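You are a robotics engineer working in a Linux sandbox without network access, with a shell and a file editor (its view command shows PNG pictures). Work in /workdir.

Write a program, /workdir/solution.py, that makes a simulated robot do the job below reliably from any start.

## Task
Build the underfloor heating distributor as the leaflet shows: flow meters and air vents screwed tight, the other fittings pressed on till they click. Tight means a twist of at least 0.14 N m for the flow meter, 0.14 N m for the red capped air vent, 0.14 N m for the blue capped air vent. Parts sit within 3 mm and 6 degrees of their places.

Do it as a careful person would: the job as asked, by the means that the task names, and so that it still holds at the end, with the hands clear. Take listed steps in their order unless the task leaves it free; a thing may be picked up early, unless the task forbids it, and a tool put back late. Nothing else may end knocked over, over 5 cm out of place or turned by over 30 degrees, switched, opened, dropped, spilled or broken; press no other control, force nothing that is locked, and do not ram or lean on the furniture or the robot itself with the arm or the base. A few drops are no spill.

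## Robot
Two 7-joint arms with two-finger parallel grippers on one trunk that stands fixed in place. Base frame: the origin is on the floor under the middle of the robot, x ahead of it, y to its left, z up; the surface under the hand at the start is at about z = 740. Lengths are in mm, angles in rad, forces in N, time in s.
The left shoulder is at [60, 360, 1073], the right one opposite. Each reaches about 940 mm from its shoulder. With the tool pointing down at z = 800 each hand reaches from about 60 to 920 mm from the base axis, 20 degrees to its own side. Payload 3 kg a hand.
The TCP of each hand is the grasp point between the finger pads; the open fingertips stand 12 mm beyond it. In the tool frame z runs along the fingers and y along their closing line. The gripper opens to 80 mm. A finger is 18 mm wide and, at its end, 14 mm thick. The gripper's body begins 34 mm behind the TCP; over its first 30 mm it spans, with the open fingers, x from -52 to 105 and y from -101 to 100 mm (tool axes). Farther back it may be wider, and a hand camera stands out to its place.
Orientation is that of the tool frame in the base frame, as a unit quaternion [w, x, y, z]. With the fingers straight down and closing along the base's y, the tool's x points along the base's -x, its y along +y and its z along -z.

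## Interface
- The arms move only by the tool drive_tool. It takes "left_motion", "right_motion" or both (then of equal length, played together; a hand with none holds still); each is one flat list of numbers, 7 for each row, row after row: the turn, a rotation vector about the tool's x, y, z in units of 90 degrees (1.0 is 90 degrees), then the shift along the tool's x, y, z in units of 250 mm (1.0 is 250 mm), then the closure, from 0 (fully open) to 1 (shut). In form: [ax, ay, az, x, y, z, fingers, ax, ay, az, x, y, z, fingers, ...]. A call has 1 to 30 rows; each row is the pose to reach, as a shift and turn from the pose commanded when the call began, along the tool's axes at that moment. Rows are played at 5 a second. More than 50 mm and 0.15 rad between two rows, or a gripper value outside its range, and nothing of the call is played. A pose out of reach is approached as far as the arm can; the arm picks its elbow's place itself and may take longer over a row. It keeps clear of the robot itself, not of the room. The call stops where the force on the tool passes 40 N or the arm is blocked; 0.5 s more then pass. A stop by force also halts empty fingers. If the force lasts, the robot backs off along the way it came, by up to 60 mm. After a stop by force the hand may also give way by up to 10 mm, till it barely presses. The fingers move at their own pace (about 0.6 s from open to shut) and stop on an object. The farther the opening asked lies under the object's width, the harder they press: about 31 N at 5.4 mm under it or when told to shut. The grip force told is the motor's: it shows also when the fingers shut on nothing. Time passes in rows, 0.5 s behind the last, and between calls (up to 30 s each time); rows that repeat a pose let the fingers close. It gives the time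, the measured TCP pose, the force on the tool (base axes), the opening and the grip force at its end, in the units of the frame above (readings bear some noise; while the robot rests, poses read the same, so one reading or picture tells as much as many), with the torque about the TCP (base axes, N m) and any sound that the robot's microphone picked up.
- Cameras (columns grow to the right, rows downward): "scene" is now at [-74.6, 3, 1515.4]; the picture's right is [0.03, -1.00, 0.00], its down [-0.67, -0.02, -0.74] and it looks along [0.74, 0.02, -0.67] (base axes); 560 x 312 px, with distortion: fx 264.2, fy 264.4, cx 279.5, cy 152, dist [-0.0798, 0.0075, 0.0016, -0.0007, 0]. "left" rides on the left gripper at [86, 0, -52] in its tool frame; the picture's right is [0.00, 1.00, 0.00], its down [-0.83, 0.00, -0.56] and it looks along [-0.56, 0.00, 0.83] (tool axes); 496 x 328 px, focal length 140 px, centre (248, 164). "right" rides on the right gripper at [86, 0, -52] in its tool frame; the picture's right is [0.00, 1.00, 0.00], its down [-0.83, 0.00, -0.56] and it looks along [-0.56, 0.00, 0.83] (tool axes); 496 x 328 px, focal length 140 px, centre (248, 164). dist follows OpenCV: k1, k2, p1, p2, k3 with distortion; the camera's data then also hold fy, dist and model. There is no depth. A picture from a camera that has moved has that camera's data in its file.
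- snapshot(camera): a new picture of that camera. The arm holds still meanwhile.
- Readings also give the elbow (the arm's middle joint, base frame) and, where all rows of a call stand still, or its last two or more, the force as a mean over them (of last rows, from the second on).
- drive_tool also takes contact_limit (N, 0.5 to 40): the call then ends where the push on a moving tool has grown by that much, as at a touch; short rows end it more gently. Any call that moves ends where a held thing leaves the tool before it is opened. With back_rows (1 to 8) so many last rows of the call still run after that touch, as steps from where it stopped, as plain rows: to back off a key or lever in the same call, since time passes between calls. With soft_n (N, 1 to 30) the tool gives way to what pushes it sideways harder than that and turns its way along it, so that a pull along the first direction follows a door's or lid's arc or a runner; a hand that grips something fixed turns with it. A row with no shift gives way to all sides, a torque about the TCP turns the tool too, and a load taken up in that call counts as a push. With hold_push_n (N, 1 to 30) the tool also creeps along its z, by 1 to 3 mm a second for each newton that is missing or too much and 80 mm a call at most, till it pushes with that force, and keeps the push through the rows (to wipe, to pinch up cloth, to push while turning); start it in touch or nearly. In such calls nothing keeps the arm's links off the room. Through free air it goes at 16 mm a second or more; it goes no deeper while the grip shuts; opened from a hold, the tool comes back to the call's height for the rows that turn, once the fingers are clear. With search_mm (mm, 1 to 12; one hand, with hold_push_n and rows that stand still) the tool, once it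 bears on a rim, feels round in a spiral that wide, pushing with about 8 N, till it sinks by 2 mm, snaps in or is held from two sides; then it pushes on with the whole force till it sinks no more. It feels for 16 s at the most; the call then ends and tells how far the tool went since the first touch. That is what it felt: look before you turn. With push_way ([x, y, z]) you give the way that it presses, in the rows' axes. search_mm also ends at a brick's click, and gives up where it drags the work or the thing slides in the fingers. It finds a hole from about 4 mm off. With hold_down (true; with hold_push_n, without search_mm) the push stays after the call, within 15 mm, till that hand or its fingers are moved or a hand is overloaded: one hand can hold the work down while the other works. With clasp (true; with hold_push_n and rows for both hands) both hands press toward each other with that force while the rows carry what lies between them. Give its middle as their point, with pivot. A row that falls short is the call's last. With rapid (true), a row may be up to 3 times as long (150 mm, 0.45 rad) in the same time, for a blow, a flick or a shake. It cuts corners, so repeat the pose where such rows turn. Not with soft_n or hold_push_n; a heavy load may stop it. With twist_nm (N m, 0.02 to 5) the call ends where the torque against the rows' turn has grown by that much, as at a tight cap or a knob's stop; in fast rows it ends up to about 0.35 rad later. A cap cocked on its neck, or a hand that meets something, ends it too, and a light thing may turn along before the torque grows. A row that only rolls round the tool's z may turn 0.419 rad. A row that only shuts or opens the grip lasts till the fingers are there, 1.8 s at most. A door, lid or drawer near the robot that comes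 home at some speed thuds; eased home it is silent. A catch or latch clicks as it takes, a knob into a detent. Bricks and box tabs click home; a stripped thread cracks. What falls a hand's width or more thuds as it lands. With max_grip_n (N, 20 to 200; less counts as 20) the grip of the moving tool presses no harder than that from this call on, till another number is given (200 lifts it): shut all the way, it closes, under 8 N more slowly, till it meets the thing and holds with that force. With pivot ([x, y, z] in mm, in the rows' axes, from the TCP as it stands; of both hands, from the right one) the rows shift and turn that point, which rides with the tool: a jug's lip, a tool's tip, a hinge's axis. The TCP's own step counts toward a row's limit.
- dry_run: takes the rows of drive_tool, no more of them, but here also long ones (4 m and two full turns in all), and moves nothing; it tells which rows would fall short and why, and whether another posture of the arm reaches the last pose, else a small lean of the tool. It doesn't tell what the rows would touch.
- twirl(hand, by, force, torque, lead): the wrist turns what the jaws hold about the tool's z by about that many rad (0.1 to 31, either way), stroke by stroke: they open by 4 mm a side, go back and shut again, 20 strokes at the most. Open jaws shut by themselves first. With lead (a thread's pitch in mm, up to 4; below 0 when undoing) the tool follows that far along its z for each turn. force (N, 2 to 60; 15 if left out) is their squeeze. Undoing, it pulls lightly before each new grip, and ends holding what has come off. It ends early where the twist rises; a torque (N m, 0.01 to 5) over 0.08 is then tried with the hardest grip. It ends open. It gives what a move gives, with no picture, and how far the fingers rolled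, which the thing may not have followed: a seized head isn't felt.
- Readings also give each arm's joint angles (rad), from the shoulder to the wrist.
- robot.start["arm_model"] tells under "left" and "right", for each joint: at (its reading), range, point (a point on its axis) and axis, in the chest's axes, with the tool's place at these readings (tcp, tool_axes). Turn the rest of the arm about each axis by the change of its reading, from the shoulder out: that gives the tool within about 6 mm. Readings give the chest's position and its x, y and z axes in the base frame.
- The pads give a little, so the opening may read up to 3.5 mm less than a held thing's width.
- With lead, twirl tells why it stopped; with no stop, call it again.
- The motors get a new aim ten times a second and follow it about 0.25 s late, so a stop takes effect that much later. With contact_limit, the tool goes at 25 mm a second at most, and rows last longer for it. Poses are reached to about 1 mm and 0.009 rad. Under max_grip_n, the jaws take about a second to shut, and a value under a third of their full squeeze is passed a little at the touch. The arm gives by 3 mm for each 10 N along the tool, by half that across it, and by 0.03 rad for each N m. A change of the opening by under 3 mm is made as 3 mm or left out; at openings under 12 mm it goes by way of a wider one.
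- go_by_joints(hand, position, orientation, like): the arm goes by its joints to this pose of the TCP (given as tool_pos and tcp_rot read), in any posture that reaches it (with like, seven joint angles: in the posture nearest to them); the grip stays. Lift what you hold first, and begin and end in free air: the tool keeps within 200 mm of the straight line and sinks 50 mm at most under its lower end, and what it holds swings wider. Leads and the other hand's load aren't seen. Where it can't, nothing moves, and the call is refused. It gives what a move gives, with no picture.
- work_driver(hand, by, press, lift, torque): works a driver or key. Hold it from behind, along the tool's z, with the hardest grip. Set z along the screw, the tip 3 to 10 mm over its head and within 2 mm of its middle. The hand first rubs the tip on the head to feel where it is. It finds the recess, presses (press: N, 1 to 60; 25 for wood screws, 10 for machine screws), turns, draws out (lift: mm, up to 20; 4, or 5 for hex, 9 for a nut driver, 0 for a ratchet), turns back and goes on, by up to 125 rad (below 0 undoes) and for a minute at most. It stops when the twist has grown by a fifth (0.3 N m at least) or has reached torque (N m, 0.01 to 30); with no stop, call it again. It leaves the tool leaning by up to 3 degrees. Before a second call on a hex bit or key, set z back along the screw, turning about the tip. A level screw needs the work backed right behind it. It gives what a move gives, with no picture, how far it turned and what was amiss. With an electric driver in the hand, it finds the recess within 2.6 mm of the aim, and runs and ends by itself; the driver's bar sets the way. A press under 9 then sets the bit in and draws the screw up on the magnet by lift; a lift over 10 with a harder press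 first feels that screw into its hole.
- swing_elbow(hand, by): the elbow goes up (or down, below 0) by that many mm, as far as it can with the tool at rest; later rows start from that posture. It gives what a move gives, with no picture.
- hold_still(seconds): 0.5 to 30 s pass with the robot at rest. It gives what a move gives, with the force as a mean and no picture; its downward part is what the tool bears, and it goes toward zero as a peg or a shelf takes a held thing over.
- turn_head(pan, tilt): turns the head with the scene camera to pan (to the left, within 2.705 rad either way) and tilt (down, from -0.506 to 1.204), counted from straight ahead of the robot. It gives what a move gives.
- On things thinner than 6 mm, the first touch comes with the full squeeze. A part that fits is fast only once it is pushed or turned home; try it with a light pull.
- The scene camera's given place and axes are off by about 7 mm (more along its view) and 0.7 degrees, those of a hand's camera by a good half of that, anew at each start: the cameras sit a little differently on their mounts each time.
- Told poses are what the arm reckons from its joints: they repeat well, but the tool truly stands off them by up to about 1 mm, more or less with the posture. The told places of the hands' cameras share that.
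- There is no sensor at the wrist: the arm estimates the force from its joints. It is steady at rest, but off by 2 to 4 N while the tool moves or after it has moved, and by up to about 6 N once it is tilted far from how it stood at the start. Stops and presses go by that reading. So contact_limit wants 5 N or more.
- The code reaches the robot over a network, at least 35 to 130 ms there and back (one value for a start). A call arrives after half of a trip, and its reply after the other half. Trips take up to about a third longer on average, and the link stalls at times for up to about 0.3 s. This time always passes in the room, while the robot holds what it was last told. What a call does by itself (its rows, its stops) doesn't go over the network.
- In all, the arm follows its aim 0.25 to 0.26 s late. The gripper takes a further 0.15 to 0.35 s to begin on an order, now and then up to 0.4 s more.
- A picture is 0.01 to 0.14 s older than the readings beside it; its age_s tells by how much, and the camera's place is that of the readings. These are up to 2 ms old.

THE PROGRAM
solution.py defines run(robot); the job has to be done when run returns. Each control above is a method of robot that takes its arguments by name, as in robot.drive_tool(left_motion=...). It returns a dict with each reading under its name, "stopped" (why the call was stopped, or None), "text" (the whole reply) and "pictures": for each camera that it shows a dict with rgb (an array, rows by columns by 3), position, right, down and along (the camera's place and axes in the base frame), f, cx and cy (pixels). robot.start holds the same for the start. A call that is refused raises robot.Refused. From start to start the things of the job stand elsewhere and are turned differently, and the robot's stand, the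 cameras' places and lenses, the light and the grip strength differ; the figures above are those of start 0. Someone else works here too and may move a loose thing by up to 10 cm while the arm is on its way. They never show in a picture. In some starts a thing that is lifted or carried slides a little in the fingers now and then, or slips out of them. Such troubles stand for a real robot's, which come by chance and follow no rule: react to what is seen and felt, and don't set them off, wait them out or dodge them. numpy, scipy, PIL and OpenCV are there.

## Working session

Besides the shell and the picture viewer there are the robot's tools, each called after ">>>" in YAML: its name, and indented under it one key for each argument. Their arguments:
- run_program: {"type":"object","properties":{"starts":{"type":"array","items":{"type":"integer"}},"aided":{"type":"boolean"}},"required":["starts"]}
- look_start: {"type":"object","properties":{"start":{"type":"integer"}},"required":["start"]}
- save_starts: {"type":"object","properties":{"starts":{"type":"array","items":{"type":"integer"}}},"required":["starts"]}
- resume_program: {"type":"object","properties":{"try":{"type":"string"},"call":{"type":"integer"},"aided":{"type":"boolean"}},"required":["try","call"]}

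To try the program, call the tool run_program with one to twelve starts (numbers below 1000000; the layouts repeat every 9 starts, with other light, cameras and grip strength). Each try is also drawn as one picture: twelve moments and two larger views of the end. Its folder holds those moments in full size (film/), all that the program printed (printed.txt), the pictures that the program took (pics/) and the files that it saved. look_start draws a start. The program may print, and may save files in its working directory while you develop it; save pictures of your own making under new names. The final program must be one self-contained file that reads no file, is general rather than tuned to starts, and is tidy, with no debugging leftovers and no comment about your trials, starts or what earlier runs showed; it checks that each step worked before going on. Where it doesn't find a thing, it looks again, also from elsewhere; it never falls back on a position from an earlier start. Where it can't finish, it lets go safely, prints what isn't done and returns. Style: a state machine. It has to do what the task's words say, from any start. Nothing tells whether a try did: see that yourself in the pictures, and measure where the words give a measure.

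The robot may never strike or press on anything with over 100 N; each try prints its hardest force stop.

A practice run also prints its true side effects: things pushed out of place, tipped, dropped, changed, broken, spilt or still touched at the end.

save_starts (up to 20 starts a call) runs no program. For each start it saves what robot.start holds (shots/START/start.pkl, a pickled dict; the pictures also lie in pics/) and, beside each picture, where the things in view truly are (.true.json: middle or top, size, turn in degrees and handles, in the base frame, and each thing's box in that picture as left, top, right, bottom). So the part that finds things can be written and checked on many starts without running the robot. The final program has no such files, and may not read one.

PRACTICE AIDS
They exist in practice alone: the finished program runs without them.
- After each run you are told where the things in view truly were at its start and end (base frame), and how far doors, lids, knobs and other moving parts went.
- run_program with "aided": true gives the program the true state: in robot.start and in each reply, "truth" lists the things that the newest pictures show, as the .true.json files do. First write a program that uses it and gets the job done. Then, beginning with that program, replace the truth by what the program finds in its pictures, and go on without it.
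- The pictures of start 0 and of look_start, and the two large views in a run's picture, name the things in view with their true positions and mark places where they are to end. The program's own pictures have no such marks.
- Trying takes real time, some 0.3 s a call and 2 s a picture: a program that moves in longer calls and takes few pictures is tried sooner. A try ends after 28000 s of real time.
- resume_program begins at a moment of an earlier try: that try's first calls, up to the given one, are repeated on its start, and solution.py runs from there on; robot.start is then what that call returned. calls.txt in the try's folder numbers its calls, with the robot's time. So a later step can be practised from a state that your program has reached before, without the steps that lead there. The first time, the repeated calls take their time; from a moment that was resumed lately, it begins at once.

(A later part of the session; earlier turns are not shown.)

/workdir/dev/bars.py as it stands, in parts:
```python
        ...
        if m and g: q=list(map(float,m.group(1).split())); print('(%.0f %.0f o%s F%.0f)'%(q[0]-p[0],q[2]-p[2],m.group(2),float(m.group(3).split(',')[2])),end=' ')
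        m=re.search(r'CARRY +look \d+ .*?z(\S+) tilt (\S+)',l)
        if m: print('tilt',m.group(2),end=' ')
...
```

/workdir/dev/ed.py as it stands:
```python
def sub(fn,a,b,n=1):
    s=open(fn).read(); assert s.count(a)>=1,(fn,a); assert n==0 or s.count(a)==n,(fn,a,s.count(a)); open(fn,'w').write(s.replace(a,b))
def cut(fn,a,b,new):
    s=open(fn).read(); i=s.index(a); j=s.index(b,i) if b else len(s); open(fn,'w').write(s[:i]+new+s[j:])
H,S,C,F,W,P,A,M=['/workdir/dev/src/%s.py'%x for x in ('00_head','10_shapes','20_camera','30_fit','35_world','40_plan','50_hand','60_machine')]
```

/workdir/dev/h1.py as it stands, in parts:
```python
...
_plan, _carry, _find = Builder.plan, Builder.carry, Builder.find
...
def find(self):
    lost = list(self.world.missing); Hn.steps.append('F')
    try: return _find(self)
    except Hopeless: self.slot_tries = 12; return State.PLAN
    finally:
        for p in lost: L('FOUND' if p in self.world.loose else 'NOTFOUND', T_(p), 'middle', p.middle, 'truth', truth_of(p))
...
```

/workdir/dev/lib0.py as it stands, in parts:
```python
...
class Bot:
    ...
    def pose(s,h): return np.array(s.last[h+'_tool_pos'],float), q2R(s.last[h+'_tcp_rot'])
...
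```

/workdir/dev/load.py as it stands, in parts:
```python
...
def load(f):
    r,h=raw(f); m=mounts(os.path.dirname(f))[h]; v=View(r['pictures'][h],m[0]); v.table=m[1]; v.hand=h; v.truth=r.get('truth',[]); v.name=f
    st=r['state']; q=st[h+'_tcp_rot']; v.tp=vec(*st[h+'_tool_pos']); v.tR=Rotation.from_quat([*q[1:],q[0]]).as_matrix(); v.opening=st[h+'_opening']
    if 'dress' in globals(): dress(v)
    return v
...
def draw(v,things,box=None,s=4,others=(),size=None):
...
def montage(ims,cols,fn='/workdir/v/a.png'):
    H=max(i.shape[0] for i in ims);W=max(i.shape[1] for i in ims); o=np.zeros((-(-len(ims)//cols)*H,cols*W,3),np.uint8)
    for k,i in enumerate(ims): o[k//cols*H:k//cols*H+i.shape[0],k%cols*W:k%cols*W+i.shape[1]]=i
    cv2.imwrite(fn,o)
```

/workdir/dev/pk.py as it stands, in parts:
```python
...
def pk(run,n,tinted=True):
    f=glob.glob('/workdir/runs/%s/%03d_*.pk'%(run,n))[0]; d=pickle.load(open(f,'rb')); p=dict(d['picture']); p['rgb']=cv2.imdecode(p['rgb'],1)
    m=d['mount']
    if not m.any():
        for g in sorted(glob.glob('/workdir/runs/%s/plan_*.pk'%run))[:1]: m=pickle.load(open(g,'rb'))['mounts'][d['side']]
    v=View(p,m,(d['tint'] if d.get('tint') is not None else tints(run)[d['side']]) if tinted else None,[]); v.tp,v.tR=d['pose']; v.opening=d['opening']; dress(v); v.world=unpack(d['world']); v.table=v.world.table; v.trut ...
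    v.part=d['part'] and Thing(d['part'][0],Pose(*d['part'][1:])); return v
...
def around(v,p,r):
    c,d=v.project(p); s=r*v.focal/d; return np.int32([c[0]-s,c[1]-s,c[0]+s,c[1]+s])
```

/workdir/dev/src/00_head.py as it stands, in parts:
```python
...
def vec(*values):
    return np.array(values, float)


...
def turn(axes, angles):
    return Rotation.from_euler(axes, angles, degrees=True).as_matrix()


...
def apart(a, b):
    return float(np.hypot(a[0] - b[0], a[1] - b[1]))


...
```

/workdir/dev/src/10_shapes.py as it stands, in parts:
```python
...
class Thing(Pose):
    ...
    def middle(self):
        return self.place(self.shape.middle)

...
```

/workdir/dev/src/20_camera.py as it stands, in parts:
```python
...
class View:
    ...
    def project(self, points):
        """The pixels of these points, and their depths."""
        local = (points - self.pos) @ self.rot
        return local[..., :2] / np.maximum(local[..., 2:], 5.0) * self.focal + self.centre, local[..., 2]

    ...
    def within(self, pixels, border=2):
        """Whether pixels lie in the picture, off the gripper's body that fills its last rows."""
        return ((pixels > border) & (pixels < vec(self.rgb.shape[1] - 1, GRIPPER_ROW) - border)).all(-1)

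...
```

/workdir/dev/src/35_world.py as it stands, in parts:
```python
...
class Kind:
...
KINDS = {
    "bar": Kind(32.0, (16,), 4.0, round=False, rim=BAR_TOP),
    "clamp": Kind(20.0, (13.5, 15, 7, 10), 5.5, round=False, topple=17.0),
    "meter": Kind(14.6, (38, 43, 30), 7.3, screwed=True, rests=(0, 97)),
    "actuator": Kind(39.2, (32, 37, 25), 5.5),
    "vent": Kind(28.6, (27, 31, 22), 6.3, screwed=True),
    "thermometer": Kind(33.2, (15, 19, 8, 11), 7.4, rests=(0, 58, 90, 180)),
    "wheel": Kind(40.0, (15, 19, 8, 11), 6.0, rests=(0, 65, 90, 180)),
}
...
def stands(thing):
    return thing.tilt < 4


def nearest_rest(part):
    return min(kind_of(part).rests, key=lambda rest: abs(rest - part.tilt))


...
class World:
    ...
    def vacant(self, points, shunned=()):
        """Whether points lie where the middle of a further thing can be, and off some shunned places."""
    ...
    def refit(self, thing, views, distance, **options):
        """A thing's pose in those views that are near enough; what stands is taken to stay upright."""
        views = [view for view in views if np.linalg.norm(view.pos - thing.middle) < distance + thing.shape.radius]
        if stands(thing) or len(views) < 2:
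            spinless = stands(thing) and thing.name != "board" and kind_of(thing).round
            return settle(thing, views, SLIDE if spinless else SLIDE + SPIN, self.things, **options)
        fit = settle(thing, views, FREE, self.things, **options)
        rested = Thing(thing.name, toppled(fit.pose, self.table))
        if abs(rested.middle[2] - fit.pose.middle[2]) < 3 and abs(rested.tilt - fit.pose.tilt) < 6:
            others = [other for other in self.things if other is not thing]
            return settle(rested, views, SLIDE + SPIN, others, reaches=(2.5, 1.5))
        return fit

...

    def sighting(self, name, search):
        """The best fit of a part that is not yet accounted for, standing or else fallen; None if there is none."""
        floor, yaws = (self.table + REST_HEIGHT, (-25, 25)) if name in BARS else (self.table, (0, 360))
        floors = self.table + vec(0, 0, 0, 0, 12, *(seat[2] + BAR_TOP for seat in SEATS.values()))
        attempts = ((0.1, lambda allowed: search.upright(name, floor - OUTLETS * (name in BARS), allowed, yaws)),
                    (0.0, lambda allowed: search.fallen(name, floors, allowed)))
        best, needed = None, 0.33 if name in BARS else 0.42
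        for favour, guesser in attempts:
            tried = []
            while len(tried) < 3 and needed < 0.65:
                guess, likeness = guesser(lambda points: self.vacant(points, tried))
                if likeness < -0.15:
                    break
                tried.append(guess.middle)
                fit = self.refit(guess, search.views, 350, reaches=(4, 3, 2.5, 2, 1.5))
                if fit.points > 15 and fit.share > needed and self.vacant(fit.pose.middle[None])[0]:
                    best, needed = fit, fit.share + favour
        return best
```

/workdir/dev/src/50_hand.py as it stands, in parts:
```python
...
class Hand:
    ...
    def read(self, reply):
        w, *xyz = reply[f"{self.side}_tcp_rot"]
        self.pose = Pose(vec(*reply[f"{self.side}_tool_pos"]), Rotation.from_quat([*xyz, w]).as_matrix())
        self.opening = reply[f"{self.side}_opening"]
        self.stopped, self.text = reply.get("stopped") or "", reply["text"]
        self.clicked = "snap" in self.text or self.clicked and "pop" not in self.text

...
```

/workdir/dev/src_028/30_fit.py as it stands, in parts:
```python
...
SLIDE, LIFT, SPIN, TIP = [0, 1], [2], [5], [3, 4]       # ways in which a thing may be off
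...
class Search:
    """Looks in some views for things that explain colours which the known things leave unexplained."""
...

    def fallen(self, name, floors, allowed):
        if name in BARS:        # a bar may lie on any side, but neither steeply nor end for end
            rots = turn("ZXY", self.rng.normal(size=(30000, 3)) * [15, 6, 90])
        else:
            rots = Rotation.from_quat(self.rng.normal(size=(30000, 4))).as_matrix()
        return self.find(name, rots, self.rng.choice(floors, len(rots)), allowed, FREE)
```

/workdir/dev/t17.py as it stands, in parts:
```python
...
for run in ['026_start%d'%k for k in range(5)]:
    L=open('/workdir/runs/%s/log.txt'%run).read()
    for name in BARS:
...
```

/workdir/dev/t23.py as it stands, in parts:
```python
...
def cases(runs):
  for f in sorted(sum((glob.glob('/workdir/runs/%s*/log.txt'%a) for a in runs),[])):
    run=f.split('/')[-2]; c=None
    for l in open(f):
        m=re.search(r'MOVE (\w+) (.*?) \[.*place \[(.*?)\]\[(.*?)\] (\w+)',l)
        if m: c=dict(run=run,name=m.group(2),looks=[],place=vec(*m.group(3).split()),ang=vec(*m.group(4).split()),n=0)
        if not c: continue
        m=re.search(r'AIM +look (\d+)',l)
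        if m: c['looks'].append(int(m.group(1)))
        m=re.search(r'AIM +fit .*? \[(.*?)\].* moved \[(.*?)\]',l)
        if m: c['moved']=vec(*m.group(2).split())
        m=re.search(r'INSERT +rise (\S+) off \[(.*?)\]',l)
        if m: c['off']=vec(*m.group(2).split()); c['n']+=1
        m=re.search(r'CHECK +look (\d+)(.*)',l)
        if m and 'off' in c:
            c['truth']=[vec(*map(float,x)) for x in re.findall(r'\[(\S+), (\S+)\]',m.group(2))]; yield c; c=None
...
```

```bash
cd /workdir/dev; cat load.py; grep -h "FOUND" ../runs/029_*/log.txt | sed -E 's/ +/ /g' | cut -d' ' -f4- | sed -E 's/\[[^]]*\] tilt/tilt/; s/yaw [-0-9.]+ middle//' | sort -k2,3 | cut -c1-170
```

```text
import glob,pickle,os,sys,time
for _f in sorted(glob.glob('/workdir/dev/src/*.py')): exec(compile(open(_f).read(),_f,'exec'))
np.set_printoptions(precision=2,suppress=True,linewidth=200)
def tool_angles(rot):
    import warnings; warnings.simplefilter('ignore'); return Rotation.from_matrix(rot @ DOWN).as_euler("ZYX", degrees=True) * [1, -1, 1]
SETS=sorted(glob.glob('/workdir/runs/02[02]_start*'),key=lambda d:int(d.split('start')[1]))
def raw(f):
    r=pickle.load(open(f,'rb')); h=list(r['pictures'])[0]; return r,h
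def mounts(d):
    fn=d+'/mounts.pk'
    if not os.path.exists(fn):
        out={}
        for h in SIGN:
            fs=sorted(glob.glob(d+'/*_survey.pkl')) or sorted(glob.glob(d+'/%s*.pkl'%h[0]))
            vs=[View(r['pictures'][h],np.zeros(6)) for r,g in map(raw,fs) if g==h]
            t=time.time(); out[h]=calibrate(vs,740.); print(d[-12:],h,out[h][0],round(out[h][1],2),getattr(calibrate,'info',0),round(time.time()-t,1))
        pickle.dump(out,open(fn,'wb'))
    return pickle.load(open(fn,'rb'))
def load(f):
    r,h=raw(f); m=mounts(os.path.dirname(f))[h]; v=View(r['pictures'][h],m[0]); v.table=m[1]; v.hand=h; v.truth=r.get('truth',[]); v.name=f
    st=r['state']; q=st[h+'_tcp_rot']; v.tp=vec(*st[h+'_tool_pos']); v.tR=Rotation.from_quat([*q[1:],q[0]]).as_matrix(); v.opening=st[h+'_opening']
    if 'dress' in globals(): dress(v)
    return v
def short(n):
    for k,s in (('clamp','clamp'),('flow','flow meter'),('actuator','actuator')):
        if k in n: return s
    for k,s in (('bar','bar'),('vent','vent'),('thermo','thermometer'),('wheel','wheel')):
        if k in n: return n.split()[0]+' '+s
def true_things(v,z=None):
    out=[]
    for t in v.truth:
        n=short(t['name'])
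        if n is None or t['tilt']>3: continue
        R=turn('z',t['yaw']+90); p=vec(*t['centre'][:2],t['foot_top_z'][0])
        if 'bar' in n: p=p+vec(0,0,18)-R@vec(0,22.5,0)
        out.append(Thing(n,Pose(p+(v.table-740)*UP,R)))
    return out
def dress(v):
    v.fingers=[Thing('finger',Pose(v.tp+s*v.opening/2*v.tR[:,1],v.tR@np.diag([s,s,1.]))) for s in (1,-1)]
def draw(v,things,box=None,s=4,others=(),size=None):
    im=np.ascontiguousarray(v.rgb[...,::-1]); im=(255*(im/255.)**.8).astype(np.uint8)
    if box is None:
        c=np.vstack([v.project(t.place(t.shape.corners))[0] for t in things]); box=np.r_[np.maximum(c.min(0)-8,0),np.minimum(c.max(0)+8,[495,327])].astype(int)
    x0,y0,x1,y1=box
    if size: s=size/max(x1-x0,y1-y0,1)
    M=np.float32([[-s,0,s*x1],[0,-s,s*y1]]); out=cv2.warpAffine(im,M,(size,size) if size else (int(s*(x1-x0)),int(s*(y1-y0))),flags=cv2.INTER_CUBIC)
    for t in things:
        P,px,w,i,o=outline(t,v,[u for u in others if u is not t and not (u.name==t.name and apart(u.pos,t.pos)<12)])
        if not len(P): continue
        d=edge_offsets(v,px,w,i,o,2.5)
        for p,n,e in zip(px,w,d):
            cv2.circle(out,tuple(np.int32(M@np.r_[p,1])),1,(0,255,0) if np.isfinite(e) else (255,0,255),-1)
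            if np.isfinite(e): cv2.line(out,tuple(np.int32(M@np.r_[p,1])),tuple(np.int32(M@np.r_[p+e*n,1])),(0,255,255))
    return out
def montage(ims,cols,fn='/workdir/v/a.png'):
    H=max(i.shape[0] for i in ims);W=max(i.shape[1] for i in ims); o=np.zeros((-(-len(ims)//cols)*H,cols*W,3),np.uint8)
    for k,i in enumerate(ims): o[k//cols*H:k//cols*H+i.shape[0],k%cols*W:k%cols*W+i.shape[1]]=i
    cv2.imwrite(fn,o)
FIND FOUND actuator tilt 0.0  [ 522.1 -274.1 765.4] truth ['[523.0, -273.0, 765.0] tilt 0']
FIND FOUND actuator tilt 0.0  [ 578.4 -147.5 765.1] truth ['[579.0, -147.0, 765.0] tilt 180']
FIND FOUND actuator tilt 0.0  [ 617.9 -116.9 765.1] truth ['[619.0, -117.0, 765.0] tilt 0']
FIND FOUND actuator tilt 110.8  [ 708.4 -214.2 758.4] truth []
FIND FOUND actuator tilt 122.7  [ 541.2 -121.6 766.1] truth ['[543.0, -121.0, 766.0] tilt 142']
FIND FOUND actuator tilt 123.3  [ 889.3 -327.3 759.3] truth ['[888.0, -324.0, 759.0] tilt 90']
FIND FOUND actuator tilt 129.1  [ 887.3 -326.1 762.9] truth ['[888.0, -324.0, 759.0] tilt 90']
FIND FOUND actuator tilt 141.1  [ 694.8 -276.2 765.4] truth ['[696.0, -276.0, 766.0] tilt 142']
FIND FOUND actuator tilt 72.3  [ 666.2 -477.8 758.4] truth ['[671.0, -479.0, 759.0] tilt 91']
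FIND FOUND actuator tilt 76.3  [ 716.2 -224.8 758.7] truth []
FIND FOUND actuator tilt 82.9  [ 567.6 -137.9 759.4] truth ['[573.0, -136.0, 759.0] tilt 91']
FIND FOUND actuator tilt 90.0  [ 545. -124. 759.3] truth ['[546.0, -123.0, 759.0] tilt 91']
FIND FOUND actuator tilt 90.0  [ 550.8 -296.4 759.4] truth ['[551.0, -296.0, 759.0] tilt 91']
FIND FOUND actuator tilt 90.0  [ 562.3 -143.4 759.1] truth ['[559.0, -140.0, 759.0] tilt 91']
FIND FOUND actuator tilt 90.0  [ 571.8 -211.3 759.5] truth ['[572.0, -210.0, 759.0] tilt 91']
FIND FOUND actuator tilt 90.0  [ 590. -242.8 759.6] truth ['[590.0, -243.0, 759.0] tilt 91']
FIND FOUND actuator tilt 90.0  [ 647.5 -333.1 759.3] truth []
FIND FOUND actuator tilt 90.0  [ 802. -431. 759.6] truth ['[806.0, -433.0, 759.0] tilt 91']
FIND FOUND actuator tilt 90.0  [582.1 -22. 759.3] truth ['[582.0, -21.0, 759.0] tilt 91']
FIND FOUND blue thermometer tilt 0.0  [ 658.2 -299.3 750.9] truth ['[659.0, -300.0, 751.0] tilt 0']
FIND FOUND blue thermometer tilt 58.0  [ 629.6 -137.2 754.5] truth ['[630.0, -137.0, 755.0] tilt 60']
FIND FOUND blue thermometer tilt 58.0  [ 671.1 -164.1 754.4] truth ['[671.0, -164.0, 755.0] tilt 60']
FIND FOUND blue thermometer tilt 90.0  [ 728.3 -182.1 756.5] truth ['[729.0, -182.0, 756.0] tilt 90']
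FIND FOUND blue vent tilt 125.9  [ 726.4 -199.7 756.7] truth []
FIND FOUND blue vent tilt 90.0  [ 498.8 -147.6 754.2] truth ['[499.0, -147.0, 754.0] tilt 90']
FIND FOUND blue vent tilt 90.0  [ 529. -267.5 753.9] truth ['[529.0, -267.0, 754.0] tilt 90']
FIND FOUND blue vent tilt 90.0  [ 539.8 -270.7 754.1] truth ['[540.0, -270.0, 754.0] tilt 90']
FIND FOUND blue vent tilt 90.0  [ 576.5 -265. 754.2] truth ['[577.0, -264.0, 754.0] tilt 90']
FIND FOUND blue vent tilt 90.0  [ 584.5 -229.5 754.2] truth ['[584.0, -229.0, 754.0] tilt 90']
FIND FOUND blue vent tilt 90.0  [ 610.7 -196.6 754.2] truth ['[611.0, -196.0, 754.0] tilt 90']
FIND FOUND blue wheel tilt 0.0  [715.4 366.8 751.6] truth []
FIND FOUND blue wheel tilt 0.0  [762. 421.3 751.5] truth []
FIND FOUND blue wheel tilt 103.0  [582.2 423.3 746.6] truth []
FIND FOUND blue wheel tilt 104.6  [584.9 421.3 746.5] truth []
FIND FOUND blue wheel tilt 107.0  [560.4 381.3 746.6] truth []
FIND FOUND blue wheel tilt 110.0  [582.8 368.3 746.1] truth []
FIND FOUND blue wheel tilt 119.9  [581.3 368.3 747.5] truth []
FIND FOUND blue wheel tilt 123.3  [762.3 415.1 748.4] truth []
FIND FOUND blue wheel tilt 23.4  [576.5 371.9 742.4] truth []
FIND FOUND blue wheel tilt 39.1  [579.1 430.9 743.8] truth []
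FIND FOUND blue wheel tilt 43.4  [574.2 367.5 743.3] truth []
FIND FOUND blue wheel tilt 48.6  [609. 163.9 755.4] truth []
FIND FOUND blue wheel tilt 98.6  [572.5 427.3 746.5] truth []
FIND FOUND clamp tilt 0.0  [ 538.4 -404.2 747. ] truth ['[539.0, -404.0, 747.0] tilt 0']
FIND FOUND clamp tilt 0.0  [ 545.3 -181.1 746.9] truth []
FIND FOUND clamp tilt 0.0  [ 595.3 -373.5 746.7] truth ['[595.0, -374.0, 747.0] tilt 0']
FIND FOUND clamp tilt 0.0  [ 606.8 -337.1 746.9] truth []
FIND FOUND clamp tilt 0.0  [ 625.1 -278.9 746.9] truth ['[625.0, -278.0, 747.0] tilt 0']
FIND FOUND clamp tilt 0.0  [ 638.3 -450.9 746.9] truth []
FIND FOUND clamp tilt 0.0  [544.2 308.2 746.9] truth ['[545.0, 308.0, 747.0] tilt 0']
FIND FOUND clamp tilt 0.0  [574.5 548.8 746.9] truth ['[575.0, 549.0, 747.0] tilt 0']
FIND FOUND clamp tilt 0.0  [583. 385.7 747. ] truth ['[581.0, 387.0, 750.0] tilt 90']
FIND FOUND clamp tilt 0.0  [646.4 241. 747. ] truth ['[647.0, 240.0, 747.0] tilt 0']
FIND FOUND clamp tilt 71.0  [469.1 158. 750.4] truth ['[469.0, 157.0, 750.0] tilt 90']
FIND FOUND clamp tilt 76.2  [574. 334.7 750.2] truth ['[574.0, 333.0, 750.0] tilt 90']
FIND FOUND clamp tilt 90.0  [536.8 208.9 750.5] truth ['[535.0, 209.0, 750.0] tilt 90']
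FIND FOUND clamp tilt 92.5  [592. 327.3 749.4] truth ['[592.0, 326.0, 750.0] tilt 90']
FIND FOUND flow meter tilt 97.0  [520.9 337.7 750.5] truth ['[522.0, 337.0, 750.0] tilt 96']
FIND FOUND flow meter tilt 97.0  [594.2 248.6 750.7] truth ['[595.0, 248.0, 750.0] tilt 96']
FIND FOUND flow meter tilt 97.0  [609.4 117.4 750.7] truth ['[610.0, 117.0, 750.0] tilt 96']
FIND FOUND flow meter tilt 97.0  [609.7 -5.4 750.6] truth []
FIND FOUND flow meter tilt 97.0  [610.3 234.6 750.6] truth ['[612.0, 235.0, 750.0] tilt 96']
FIND FOUND flow meter tilt 97.0  [613.2 204.7 750.7] truth ['[614.0, 205.0, 750.0] tilt 96']
FIND FOUND flow meter tilt 97.0  [614.3 234.9 750.4] truth ['[615.0, 234.0, 750.0] tilt 96']
FIND FOUND flow meter tilt 97.0  [616.3 12.9 750.7] truth ['[617.0, 12.0, 750.0] tilt 96']
FIND FOUND flow meter tilt 97.0  [643.2 111.4 750.6] truth ['[643.0, 111.0, 750.0] tilt 96']
FIND FOUND flow meter tilt 97.0  [656.3 362.8 750.7] truth ['[657.0, 362.0, 750.0] tilt 96']
FIND FOUND flow meter tilt 97.0  [663.5 363.6 750.7] truth ['[664.0, 363.0, 750.0] tilt 96']
FIND FOUND flow meter tilt 97.0  [675. 318.8 750.5] truth ['[676.0, 318.0, 750.0] tilt 96']
FIND FOUND flow meter tilt 97.0  [683.1 342.5 750.7] truth ['[683.0, 342.0, 750.0] tilt 96']
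FIND FOUND flow meter tilt 97.0  [691.7 244.2 750.6] truth ['[692.0, 243.0, 750.0] tilt 96']
FIND FOUND flow meter tilt 97.0  [696.6 511.1 750.5] truth ['[698.0, 511.0, 750.0] tilt 96']
FIND FOUND flow meter tilt 97.0  [719.5 285.8 750.4] truth ['[720.0, 285.0, 750.0] tilt 96']
FIND FOUND flow meter tilt 97.0  [721.4 204.8 750.5] truth ['[722.0, 204.0, 750.0] tilt 96']
FIND FOUND flow meter tilt 97.0  [764.9 128.5 750.6] truth []
FIND FOUND red thermometer tilt 0.0  [637.1 444.6 751.1] truth ['[638.0, 445.0, 751.0] tilt 0']
FIND FOUND red thermometer tilt 0.0  [639.2 422.1 751.1] truth ['[640.0, 422.0, 751.0] tilt 0']
FIND FOUND red thermometer tilt 143.1  [762.5 358.8 746.6] truth []
FIND FOUND red thermometer tilt 58.0  [559.8 282.1 754.4] truth ['[560.0, 281.0, 755.0] tilt 56']
FIND FOUND red thermometer tilt 58.0  [699.4 329.9 754.4] truth ['[700.0, 329.0, 755.0] tilt 60']
FIND FOUND red thermometer tilt 71.3  [596.5 422.2 755.3] truth []
FIND FOUND red vent tilt 0.0  [546.3 -19. 764. ] truth ['[547.0, -19.0, 764.0] tilt 0']
FIND FOUND red vent tilt 0.0  [580.6 118.4 764.3] truth ['[581.0, 118.0, 764.0] tilt 0']
FIND FOUND red vent tilt 90.0  [547.9 -28.5 753.9] truth ['[548.0, -30.0, 754.0] tilt 90']
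FIND FOUND red vent tilt 90.0  [549.2 130.9 754.1] truth ['[549.0, 130.0, 754.0] tilt 90']
FIND FOUND red vent tilt 90.0  [590.8 62.8 754.2] truth ['[591.0, 62.0, 754.0] tilt 90']
FIND FOUND red vent tilt 90.0  [595.8 171.4 754.1] truth []
FIND FOUND red vent tilt 90.0  [599.2 173.4 754. ] truth ['[600.0, 174.0, 754.0] tilt 90']
FIND FOUND red vent tilt 90.0  [605.9 173.8 754.1] truth []
FIND FOUND red vent tilt 90.0  [765.6 222.7 754.2] truth ['[765.0, 222.0, 754.0] tilt 90']
FIND FOUND red wheel tilt 0.0  [ 752.4 -407.9 751.6] truth []
FIND FOUND red wheel tilt 0.0  [ 773.5 -173.5 751.6] truth []
FIND FOUND red wheel tilt 0.0  [ 823. -450. 751.6] truth []
FIND FOUND red wheel tilt 0.0  [590.7 70. 751.5] truth []
FIND FOUND red wheel tilt 166.3  [616.7 102.9 749.2] truth []
FIND FOUND red wheel tilt 42.1  [629. -48.5 756.5] truth []
FIND FOUND red wheel tilt 48.0  [ 718. -427.8 755.5] truth []
FIND FOUND red wheel tilt 51.2  [629.2 -40.2 755.8] truth []
FIND FOUND red wheel tilt 54.0  [589.5 28.9 754.7] truth []
FIND FOUND red wheel tilt 90.0  [586.3 -65.7 759.8] truth []
FIND NOTFOUND actuator tilt 49.6  [624. -86.6 834.6] truth []
FIND NOTFOUND actuator tilt 79.9  [ 549.9 -149.8 863.8] truth []
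```

```bash
cd /workdir/dev; python3 - <<'E'
exec(open('pk.py').read())
fs=sorted(glob.glob('/workdir/runs/029_start1/*_find.pk'))
d=pickle.load(open(fs[2],'rb'))
for t in d['truth']:
    if t['tilt']>5: print(t)
print(len(fs))
import collections
T=collections.defaultdict(set)
for f in glob.glob('/workdir/runs/02[789]*/*.pk'):
    if 'plan_' in f and f.split('/')[-1].startswith('plan') or 'tints' in f: continue
    if not ('find' in f or 'lay' in f or 'recover' in f): continue
    d=pickle.load(open(f,'rb'))
    for t in d['truth']:
        if t.get('tilt',0)>3: T[t['name'].rstrip('0123456789 ')].add((round(t['tilt']),round(t['centre'][2]),f.split('/')[-2][2:].replace('_start','s')))
for k,v in T.items(): print(k,sorted(v))
E
```

```text
{'name': 'valve actuator', 'centre': [696.0, -276.0, 766.0], 'size': [39.0, 39.0, 51.0], 'yaw': -45.0, 'tilt': 142, 'foot_top_z': [730.0, 802.0]}
87
blue capped air vent [(90, 754, '8s23'), (90, 754, '9s1'), (90, 754, '9s28'), (90, 754, '9s3'), (90, 754, '9s4')]
bar clamp [(90, 750, '9s1'), (90, 750, '9s2'), (90, 750, '9s4'), (93, 850, '7s15')]
valve actuator [(90, 759, '9s4'), (91, 17, '9s3'), (91, 759, '9s0'), (91, 759, '9s1'), (91, 759, '9s28'), (91, 759, '9s3'), (91, 759, '9s4'), (142, 766, '9s1'), (180, 765, '9s0'), (180, 765, '9s1'), (180, 765, '9s28')]
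red dial thermometer [(8, 853, '7s11'), (13, 854, '7s17'), (16, 855, '7s16'), (20, 855, '7s14'), (56, 755, '9s28'), (60, 755, '9s4')]
flow meter [(96, 750, '9s0'), (96, 750, '9s1'), (96, 750, '9s28'), (96, 750, '9s3'), (96, 750, '9s4')]
blue dial thermometer [(4, 824, '7s19'), (4, 824, '8s20'), (56, 755, '7s13'), (56, 755, '9s3'), (60, 755, '9s0'), (60, 755, '9s4'), (90, 756, '9s3')]
red capped air vent [(90, 754, '8s27'), (90, 754, '9s0'), (90, 754, '9s1'), (90, 754, '9s28'), (90, 754, '9s3'), (90, 754, '9s4')]
red banded manifold bar [(21, 848, '7s18'), (21, 849, '7s18'), (145, 767, '8s24')]
```

```bash
cd /workdir/dev; grep -n "FOUND.*wheel\|FIND.*look" ../runs/029_start1/log.txt | sed -E 's/ +/ /g' | grep -B3 "FOUND" | cut -c1-120 | head -40; cat > t37.py <<'E'
exec(open('pk.py').read())
import re
ims=[]
for run in ('029_start1','029_start28','029_start0','029_start2','029_start3','029_start4'):
    L=open('/workdir/runs/%s/log.txt'%run).read().split('\n'); n=0
    for l in L:
        m=re.search(r'look (\d+)',l)
        if m: n=int(m.group(1))
        if 'FOUND' in l and 'wheel' in l and 'tilt 0.0' not in l:
            mid=vec(*map(float,re.search(r'middle \[([^\]]*)\]',l).group(1).split()))
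            # nearest of the following views
            best=None
            for k in range(n-2,n+4):
                try: v=pk(run,k)
                except Exception: continue
                p,d=v.project(mid)
                if v.within(p,20) and d>20 and (best is None or d<best[0]): best=(d,v,k)
            if best:
                im=draw(best[1],[],around(best[1],mid,40),size=200); cv2.putText(im,'%s:%d %s'%(run[9:],best[2],re.search(r'tilt (\S+)',l).group(1)),(2,12),0,0.45,(255,255,255)); ims.append(im)
montage(ims,6)
E
python3 t37.py
```

```text
354: 365.8 c203 FIND look 71
356: 369.0 c205 FIND look 72
358: 371.8 c207 FIND look 73
363: 371.8 c207 FIND FOUND blue wheel [568.5 373.7 750. ] tilt 107.0 yaw 0.3 middle [560.4 381.3 746.6] truth []
390: 396.7 c222 FIND look 78
392: 399.9 c224 FIND look 79
394: 402.6 c226 FIND look 80
399: 402.6 c226 FIND FOUND blue wheel [571.9 372.3 731.8] tilt 23.4 yaw -30.0 middle [576.5 371.9 742.4] truth []
418: 418.7 c236 FIND look 84
420: 421.9 c238 FIND look 85
422: 424.6 c240 FIND look 86
427: 424.6 c240 FIND FOUND blue wheel [591. 361.1 750.1] tilt 110.0 yaw -3.5 middle [582.8 368.3 746.1] truth []
446: 442.0 c250 FIND look 90
448: 445.2 c252 FIND look 91
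450: 448.0 c254 FIND look 92
455: 448.0 c254 FIND FOUND blue wheel [587.5 360.3 753.2] tilt 119.9 yaw -28.0 middle [581.3 368.3 747.5] truth []
492: 482.7 c274 FIND look 99
494: 485.9 c276 FIND look 100
496: 488.6 c278 FIND look 101
501: 488.6 c278 FIND FOUND blue wheel [566.3 368.7 734.9] tilt 43.4 yaw 29.1 middle [574.2 367.5 743.3] truth []
--
1073: 1009.7 c580 FIND look 196
1075: 1012.9 c582 FIND look 197
1077: 1015.6 c584 FIND look 198
1084: 1015.6 c584 FIND FOUND red wheel [595.7 35.9 747.9] tilt 54.0 yaw -55.3 middle [589.5 28.9 754.7] truth []
```

View /workdir/v/a.png

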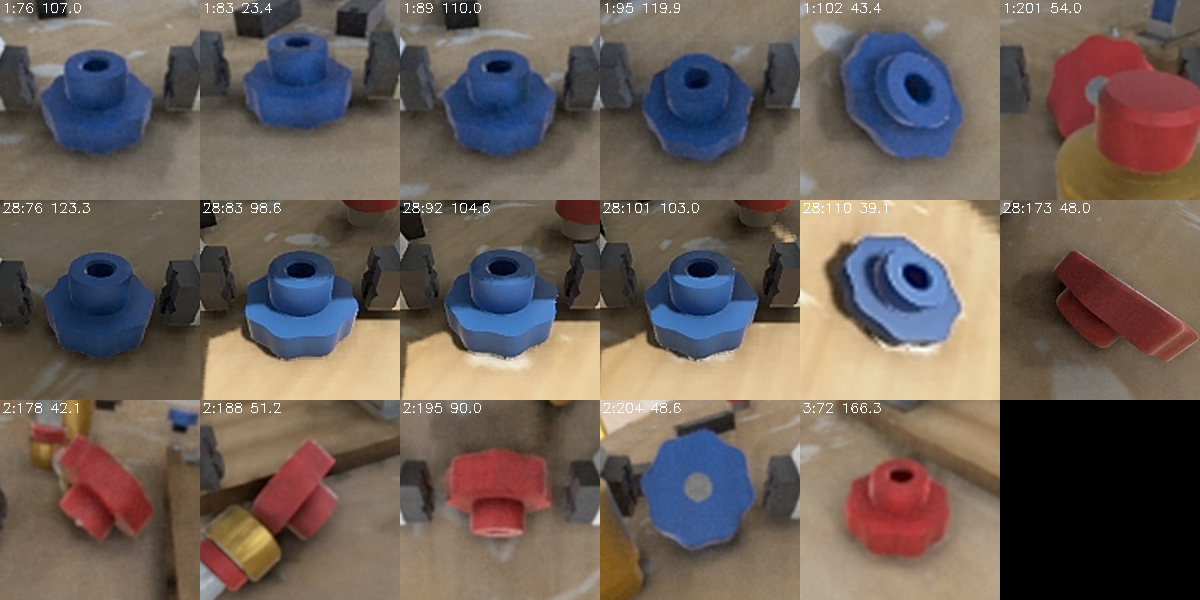

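```bash
cd /workdir/dev; cp -r src src_029; cat > t38.py <<'E'
# bench of FIND episodes: t38.py part n_parts [filter]
exec(open('pk.py').read())
import re
def episodes():
    for run in sorted(os.path.basename(d) for d in glob.glob('/workdir/runs/029_*')+glob.glob('/workdir/runs/03[0-9]_*')):
        if not os.path.exists('/workdir/runs/%s/log.txt'%run): continue
        looks=[]
        for l in open('/workdir/runs/%s/log.txt'%run):
            m=re.search(r'FIND +look (\d+)',l)
            if m: looks.append(int(m.group(1)))
            if ' FOUND ' in l and looks:
                name=re.search(r'FOUND ([a-z ]+) \[',l).group(1); mid=vec(*map(float,re.search(r'middle \[([^\]]*)\]',l).group(1).split())); tilt=float(re.search(r'tilt (\S+)',l).group(1))
                t=re.search(r"truth \['\[([^\]]*)\] tilt (\d+)",l)
                if t: mid,tilt,sure=vec(*map(float,t.group(1).split(','))),float(t.group(2)),True
                else:
                    sure=False
                    if 'wheel' in name and (tilt>95 or 0<tilt<45 and mid[2]<750): tilt,sure=180,True
                yield run,looks[:3] if len(looks)<=3 else looks,name,mid,tilt,sure
            if re.search(r'FIND +->',l): looks=[]
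if __name__=='__main__':
    k,n=int(sys.argv[1]),int(sys.argv[2]); flt=sys.argv[3] if len(sys.argv)>3 else ''
    good=0; tot=0; T=0
    for i,(run,looks,name,mid,tilt,sure) in enumerate(episodes()):
        if i%n!=k or not re.search(flt,'%s %s:%d'%(name,run,looks[0])): continue
        vs=[pk(run,j) for j in looks]; w=vs[0].world
        t0=time.time(); fit=w.sighting(name,Search(vs,w.things)); T+=time.time()-t0
        ok=fit and abs(fit.pose.tilt-tilt)<8 and apart(fit.pose.middle,mid)<(4 if sure and 'wheel' not in name else 10); good+=bool(ok); tot+=1
        if not ok or flt: print('ok ' if ok else 'BAD' if sure else '???',run[2:],looks[0],len(looks),name,mid,tilt,'->',fit and '%s %.0f n%d %.2f'%(fit.pose.middle,fit.pose.tilt,fit.points,fit.share),getattr(w,'info',''),flush=True)
    print(good,'of',tot,'%.1f s each'%(T/tot))
E
python3 - <<'E'
from ed import *
sub(W,'''    "meter": Kind(14.6, (38, 43, 30), 7.3, screwed=True, rests=(0, 97)),
    "actuator": Kind(39.2, (32, 37, 25), 5.5),''','''    "meter": Kind(14.6, (38, 43, 35), 7.3, screwed=True, rests=(0, 97)),
    "actuator": Kind(39.2, (32, 37, 25), 5.5, rests=(0, 90, 143, 180)),''')
sub(W,'rests=(0, 65, 90, 180)','rests=(0, 47, 90, 180)')
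cut(W,'    def sighting(self','@@END@@','') if False else None
s=open(W).read(); s=s[:s.index('    def sighting(self')]
s+='''    def sighting(self, name, search):
        """The best fit of a part that is not yet accounted for; None if there is none."""
        def candidate(guesser):
            tried, fits = [], []
            while len(tried) < 3 and not any(fit.share > 0.6 for fit in fits):
                guess, likeness = guesser(lambda points: self.vacant(points, tried))
                if likeness < -0.15:
                    break
                tried.append(guess.middle)
                fit = self.refit(guess, search.views, 350, reaches=(4, 3, 2.5, 2, 1.5))
                if fit.points > 15 and fit.share > 0.33 and self.vacant(fit.pose.middle[None])[0]:
                    fits.append(fit)
            return fits

        fits = []
        for tilt in KINDS[name.split()[-1]].rests:
            fits += candidate(lambda allowed: search.resting(name, tilt, self.table, allowed))
        fits += candidate(lambda allowed: search.fallen(name, self.table + vec(0, 0, 0, 0, 12, 72, 100), allowed))
        like = lambda f: float(search.likeness(f.pose.shape, f.pose.pos[None], f.pose.rot[None])[0])
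        self.info = ['%.0f n%d %.2f L%.2f' % (f.pose.tilt, f.points, f.share, like(f)) for f in fits]
        return max(fits, key=lambda f: f.share + like(f), default=None)
'''
open(W,'w').write(s)
sub(F,'''    def fallen(self''','''    def resting(self, name, tilt, floor, allowed):
        rots = turn("z", self.rng.uniform(0, 360, size=(8000, 1))) @ turn("x", tilt)
        return self.find(name, rots, floor, allowed, SLIDE + SPIN)

    def fallen(self''')
sub(W,'''        if stands(thing) or len(views) < 2:''','''        if stands(thing) or len(views) < 2 or abs(thing.tilt - nearest_rest(thing)) < 0.1:''')
E
(python3 t38.py 0 2 . > o0.txt & python3 t38.py 1 2 . > o1.txt; wait); cat o0.txt o1.txt | sort -k1,1 -k5,6 | grep -v "flow meter\|vent" | sed -E "s/\[ ?[-0-9. ]+\] //g; s/'//g" | cut -c1-190; grep -h "flow meter\|vent" o?.txt | grep -v ^ok | cut -c1-250
```

```text
46 of 50 2.0 s each
48 of 50 1.9 s each
??? 9_start2 54 3 actuator 76.3 -> 90 n255 0.59 [0 n287 0.37 L0.23, 90 n255 0.59 L0.53, 143 n261 0.34 L0.53, 143 n249 0.39 L0.42, 49 n255 0.44 L0.58]
??? 9_start2 49 3 clamp 0.0 -> 148 n186 0.85 [0 n186 0.90 L0.46, 90 n186 0.68 L0.46, 148 n186 0.85 L0.56]
??? 9_start2 109 3 red thermometer 143.1 -> 180 n196 0.71 [0 n226 0.39 L0.14, 58 n133 0.35 L0.04, 180 n196 0.71 L0.30, 145 n131 0.50 L0.38]
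??? 9_start2 116 3 red thermometer 71.3 -> 58 n243 0.78 [0 n234 0.38 L0.05, 58 n243 0.78 L0.31, 90 n201 0.38 L0.21, 65 n236 0.67 L0.32]
BAD 9_start0 41 3 actuator 91.0 -> 90 n229 0.65 [90 n229 0.65 L0.60, 180 n26 0.38 L0.02, 70 n275 0.52 L0.64]
ok  9_start0 23 3 actuator 91.0 -> 90 n252 0.90 [90 n258 0.90 L0.58, 143 n251 0.37 L0.49, 90 n252 0.90 L0.65]
ok  9_start1 142 3 actuator 91.0 -> 90 n280 0.80 [90 n264 0.52 L0.64, 90 n280 0.80 L0.67]
ok  9_start1 148 9 actuator 91.0 -> 90 n534 0.71 [90 n537 0.72 L0.68, 90 n534 0.71 L0.73]
ok  9_start1 23 3 actuator 142.0 -> 143 n196 0.74 [0 n281 0.34 L0.05, 90 n213 0.34 L0.45, 143 n196 0.74 L0.53]
ok  9_start1 30 3 actuator 91.0 -> 90 n284 0.83 [90 n240 0.57 L0.62, 180 n249 0.34 L0.33, 90 n284 0.83 L0.62]
ok  9_start1 51 3 actuator 180.0 -> 180 n250 0.69 [0 n304 0.61 L0.03, 143 n263 0.37 L0.23, 143 n259 0.36 L0.24, 180 n250 0.69 L0.47, 180 n246 0.68 L0.47]
ok  9_start1 55 3 actuator 142.0 -> 143 n239 0.79 [0 n308 0.35 L0.05, 143 n239 0.79 L0.64, 132 n232 0.67 L0.65]
ok  9_start1 61 3 actuator 0.0 -> 0 n296 0.96 [0 n296 0.96 L0.48, 143 n237 0.47 L0.46, 180 n244 0.61 L0.41, 150 n233 0.63 L0.48]
ok  9_start2 125 15 actuator 90.0 -> 90 n672 0.77 [90 n676 0.78 L0.73, 90 n672 0.77 L0.76]
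ok  9_start2 61 3 actuator 110.8 -> 109 n256 0.61 [90 n249 0.51 L0.61, 143 n264 0.36 L0.60, 109 n256 0.61 L0.57]
ok  9_start28 163 3 actuator 91.0 -> 90 n274 0.89 [90 n274 0.89 L0.60, 119 n257 0.47 L0.55]
ok  9_start4 124 15 actuator 90.0 -> 90 n387 0.75 [90 n387 0.75 L0.46, 124 n359 0.52 L0.52]
ok  9_start4 142 3 actuator 90.0 -> 90 n276 0.76 [0 n278 0.36 L0.32, 90 n276 0.76 L0.41, 143 n278 0.34 L0.39, 128 n296 0.43 L0.47, 123 n210 0.33 L0.36]
ok  9_start4 23 3 actuator 91.0 -> 90 n238 0.86 [90 n240 0.85 L0.60, 90 n238 0.86 L0.64]
ok  9_start4 51 3 actuator 91.0 -> 90 n253 0.85 [90 n251 0.86 L0.62, 90 n253 0.85 L0.64]
ok  9_start4 88 3 actuator 0.0 -> 0 n306 0.94 [0 n306 0.94 L0.55, 143 n245 0.39 L0.47, 180 n258 0.54 L0.38, 4 n307 0.89 L0.55]
ok  9_start3 100 3 actuator 91.0 -> 90 n263 0.75 [90 n263 0.75 L0.62, 107 n259 0.56 L0.67]
ok  9_start0 32 3 blue thermometer 60.0 -> 58 n194 0.85 [58 n194 0.85 L0.31, 90 n183 0.43 L0.17, 58 n194 0.85 L0.40]
ok  9_start1 66 3 blue thermometer 0.0 -> 0 n232 0.79 [0 n232 0.79 L0.40, 58 n243 0.40 L0.13, 0 n232 0.79 L0.40]
ok  9_start3 37 3 blue thermometer 90.0 -> 90 n130 0.76 [58 n151 0.40 L0.07, 90 n138 0.57 L0.09, 90 n130 0.76 L0.25]
ok  9_start4 106 3 blue thermometer 60.0 -> 58 n204 0.79 [58 n204 0.79 L0.40, 90 n178 0.44 L0.25, 65 n196 0.72 L0.47]
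ok  9_start1 71 3 blue wheel 180 -> 180 n217 0.92 [180 n217 0.92 L0.43, 65 n251 0.49 L0.53]
ok  9_start1 78 3 blue wheel 180 -> 180 n214 0.97 [90 n266 0.35 L0.30, 180 n214 0.97 L0.40, 45 n267 0.61 L0.57]
ok  9_start1 84 3 blue wheel 180 -> 180 n218 0.90 [180 n218 0.90 L0.37, 20 n279 0.65 L0.51]
ok  9_start1 90 3 blue wheel 180 -> 180 n216 0.94 [180 n216 0.94 L0.36, 108 n256 0.52 L0.57]
ok  9_start1 99 3 blue wheel 180 -> 180 n215 0.97 [180 n215 0.97 L0.41, 49 n262 0.57 L0.57]
ok  9_start2 199 3 blue wheel 48.6 -> 47 n246 0.93 [47 n243 0.84 L0.42, 90 n256 0.44 L0.24, 180 n205 0.35 L0.15, 47 n246 0.93 L0.48]
ok  9_start28 105 3 blue wheel 180 -> 180 n215 0.96 [180 n215 0.96 L0.44, 123 n240 0.62 L0.61]
ok  9_start28 71 3 blue wheel 180 -> 180 n223 0.93 [180 n223 0.93 L0.52, 126 n252 0.60 L0.58]
ok  9_start28 78 3 blue wheel 180 -> 180 n215 0.93 [180 n215 0.93 L0.50, 125 n246 0.57 L0.63]
ok  9_start28 87 3 blue wheel 180 -> 180 n216 0.95 [90 n260 0.38 L0.35, 180 n216 0.95 L0.52, 46 n263 0.58 L0.62]
ok  9_start28 96 3 blue wheel 180 -> 180 n216 0.95 [90 n271 0.33 L0.35, 180 n216 0.95 L0.44, 124 n249 0.55 L0.61]
ok  9_start3 63 3 blue wheel 0.0 -> 0 n270 0.99 [0 n270 0.99 L0.55, 47 n268 0.50 L0.50, 90 n240 0.44 L0.45, 180 n210 0.33 L0.32, 147 n236 0.69 L0.55]
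ok  9_start4 32 3 blue wheel 0.0 -> 0 n270 0.99 [0 n270 0.99 L0.54, 47 n251 0.51 L0.52, 90 n235 0.57 L0.47, 180 n218 0.45 L0.36, 14 n279 0.86 L0.57]
ok  9_start1 191 3 clamp 0.0 -> 0 n186 0.92 [0 n186 0.92 L0.44, 90 n186 0.51 L0.42, 122 n186 0.66 L0.49]
ok  9_start2 208 3 clamp 0.0 -> 0 n186 0.84 [0 n186 0.84 L0.54, 90 n186 0.62 L0.53, 66 n186 0.65 L0.57]
ok  9_start3 148 3 clamp 0.0 -> 0 n186 0.89 [0 n186 0.89 L0.55, 90 n186 0.59 L0.51, 141 n186 0.67 L0.62]
ok  9_start3 82 3 clamp 0.0 -> 0 n162 0.90 [0 n162 0.90 L0.45, 90 n176 0.59 L0.44, 90 n114 0.34 L0.22, 136 n182 0.58 L0.52, 67 n65 0.35 L0.31, 65 n178 0.44 L0.25]
ok  9_start4 169 3 clamp 0.0 -> 0 n186 0.88 [0 n186 0.88 L0.49, 90 n186 0.53 L0.51, 59 n186 0.75 L0.49]
ok  9_start4 160 3 clamp 90.0 -> 90 n186 0.88 [0 n186 0.37 L0.38, 90 n186 0.88 L0.48, 109 n186 0.57 L0.53]
ok  9_start2 23 3 clamp 90.0 -> 90 n186 0.96 [0 n186 0.52 L0.41, 0 n102 0.33 L0.04, 90 n186 0.96 L0.58, 90 n186 0.95 L0.57]
ok  9_start3 23 3 clamp 0.0 -> 0 n186 0.98 [0 n186 0.98 L0.58, 90 n186 0.53 L0.57, 90 n33 0.42 L0.02, 69 n186 0.74 L0.65]
ok  9_start1 126 3 clamp 90.0 -> 90 n173 0.86 [0 n167 0.44 L0.47, 0 n128 0.34 L0.20, 90 n173 0.86 L0.55, 66 n179 0.73 L0.56]
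ok  9_start3 50 3 clamp 0.0 -> 0 n186 0.90 [0 n186 0.90 L0.46, 90 n186 0.64 L0.53, 27 n186 0.81 L0.54]
ok  9_start4 37 3 clamp 90.0 -> 90 n186 0.95 [0 n186 0.60 L0.36, 90 n186 0.95 L0.48, 145 n186 0.59 L0.51]
ok  9_start1 135 3 clamp 90.0 -> 84 n186 0.80 [0 n186 0.49 L0.47, 0 n126 0.33 L0.23, 90 n186 0.83 L0.53, 84 n186 0.80 L0.58]
ok  9_start28 129 3 clamp 0.0 -> 0 n174 0.84 [0 n174 0.84 L0.38, 90 n169 0.50 L0.35, 147 n173 0.71 L0.42]
ok  9_start28 62 3 red thermometer 56.0 -> 58 n246 0.87 [0 n257 0.42 L0.10, 58 n246 0.88 L0.48, 90 n200 0.41 L0.44, 58 n246 0.87 L0.49]
ok  9_start3 27 3 red thermometer 0.0 -> 0 n259 0.73 [0 n259 0.73 L0.51, 58 n243 0.34 L0.21, 0 n258 0.73 L0.50]
ok  9_start3 32 3 red thermometer 0.0 -> 0 n232 0.82 [0 n232 0.81 L0.44, 58 n243 0.45 L0.15, 0 n232 0.82 L0.44]
ok  9_start4 42 3 red thermometer 60.0 -> 58 n163 0.91 [58 n163 0.91 L0.47, 90 n183 0.38 L0.24, 58 n150 0.89 L0.46]
ok  9_start1 196 3 red wheel 54.0 -> 47 n275 0.93 [0 n270 0.54 L0.62, 47 n275 0.93 L0.66, 90 n277 0.55 L0.61, 180 n213 0.40 L0.52, 57 n260 0.92 L0.67]
ok  9_start2 173 3 red wheel 42.1 -> 47 n241 0.80 [0 n244 0.41 L0.40, 47 n237 0.76 L0.60, 90 n244 0.39 L0.42, 180 n207 0.42 L0.29, 47 n241 0.80 L0.64]
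ok  9_start2 183 3 red wheel 51.2 -> 47 n211 0.83 [0 n228 0.37 L0.40, 47 n211 0.83 L0.58, 90 n243 0.42 L0.40, 180 n177 0.36 L0.37, 47 n207 0.76 L0.59]
ok  9_start2 190 3 red wheel 90.0 -> 90 n248 0.83 [0 n270 0.35 L0.26, 90 n254 0.82 L0.60, 90 n248 0.83 L0.64]
ok  9_start28 168 3 red wheel 48.0 -> 47 n269 0.94 [0 n270 0.47 L0.50, 47 n266 0.94 L0.66, 90 n254 0.63 L0.49, 47 n269 0.94 L0.68]
ok  9_start28 32 3 red wheel 0.0 -> 0 n270 0.95 [0 n270 0.95 L0.61, 47 n259 0.51 L0.54, 90 n234 0.54 L0.52, 180 n222 0.50 L0.45, 0 n270 0.95 L0.60]
ok  9_start3 68 3 red wheel 180 -> 180 n143 0.96 [0 n180 0.41 L0.41, 90 n162 0.33 L0.50, 180 n143 0.96 L0.56, 148 n164 0.55 L0.56]
ok  9_start3 77 3 red wheel 0.0 -> 0 n270 0.95 [0 n270 0.95 L0.64, 47 n264 0.48 L0.54, 90 n241 0.48 L0.55, 180 n216 0.49 L0.49, 0 n270 0.95 L0.65]
ok  9_start4 155 3 red wheel 0.0 -> 0 n270 0.98 [0 n270 0.98 L0.65, 47 n265 0.44 L0.57, 90 n236 0.50 L0.55, 180 n219 0.52 L0.50, 0 n270 0.98 L0.64]
ok  9_start4 174 3 red wheel 0.0 -> 0 n180 0.92 [0 n180 0.93 L0.59, 47 n261 0.40 L0.52, 90 n238 0.55 L0.54, 180 n141 0.58 L0.50, 0 n180 0.92 L0.60]
??? 9_start2 87 3 blue vent [ 726.4 -199.7  756.7] 125.9 -> [ 716.63 -203.23  754.06] 90 n261 0.75 ['90 n256 0.75 L0.18', '90 n261 0.75 L0.20']
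```

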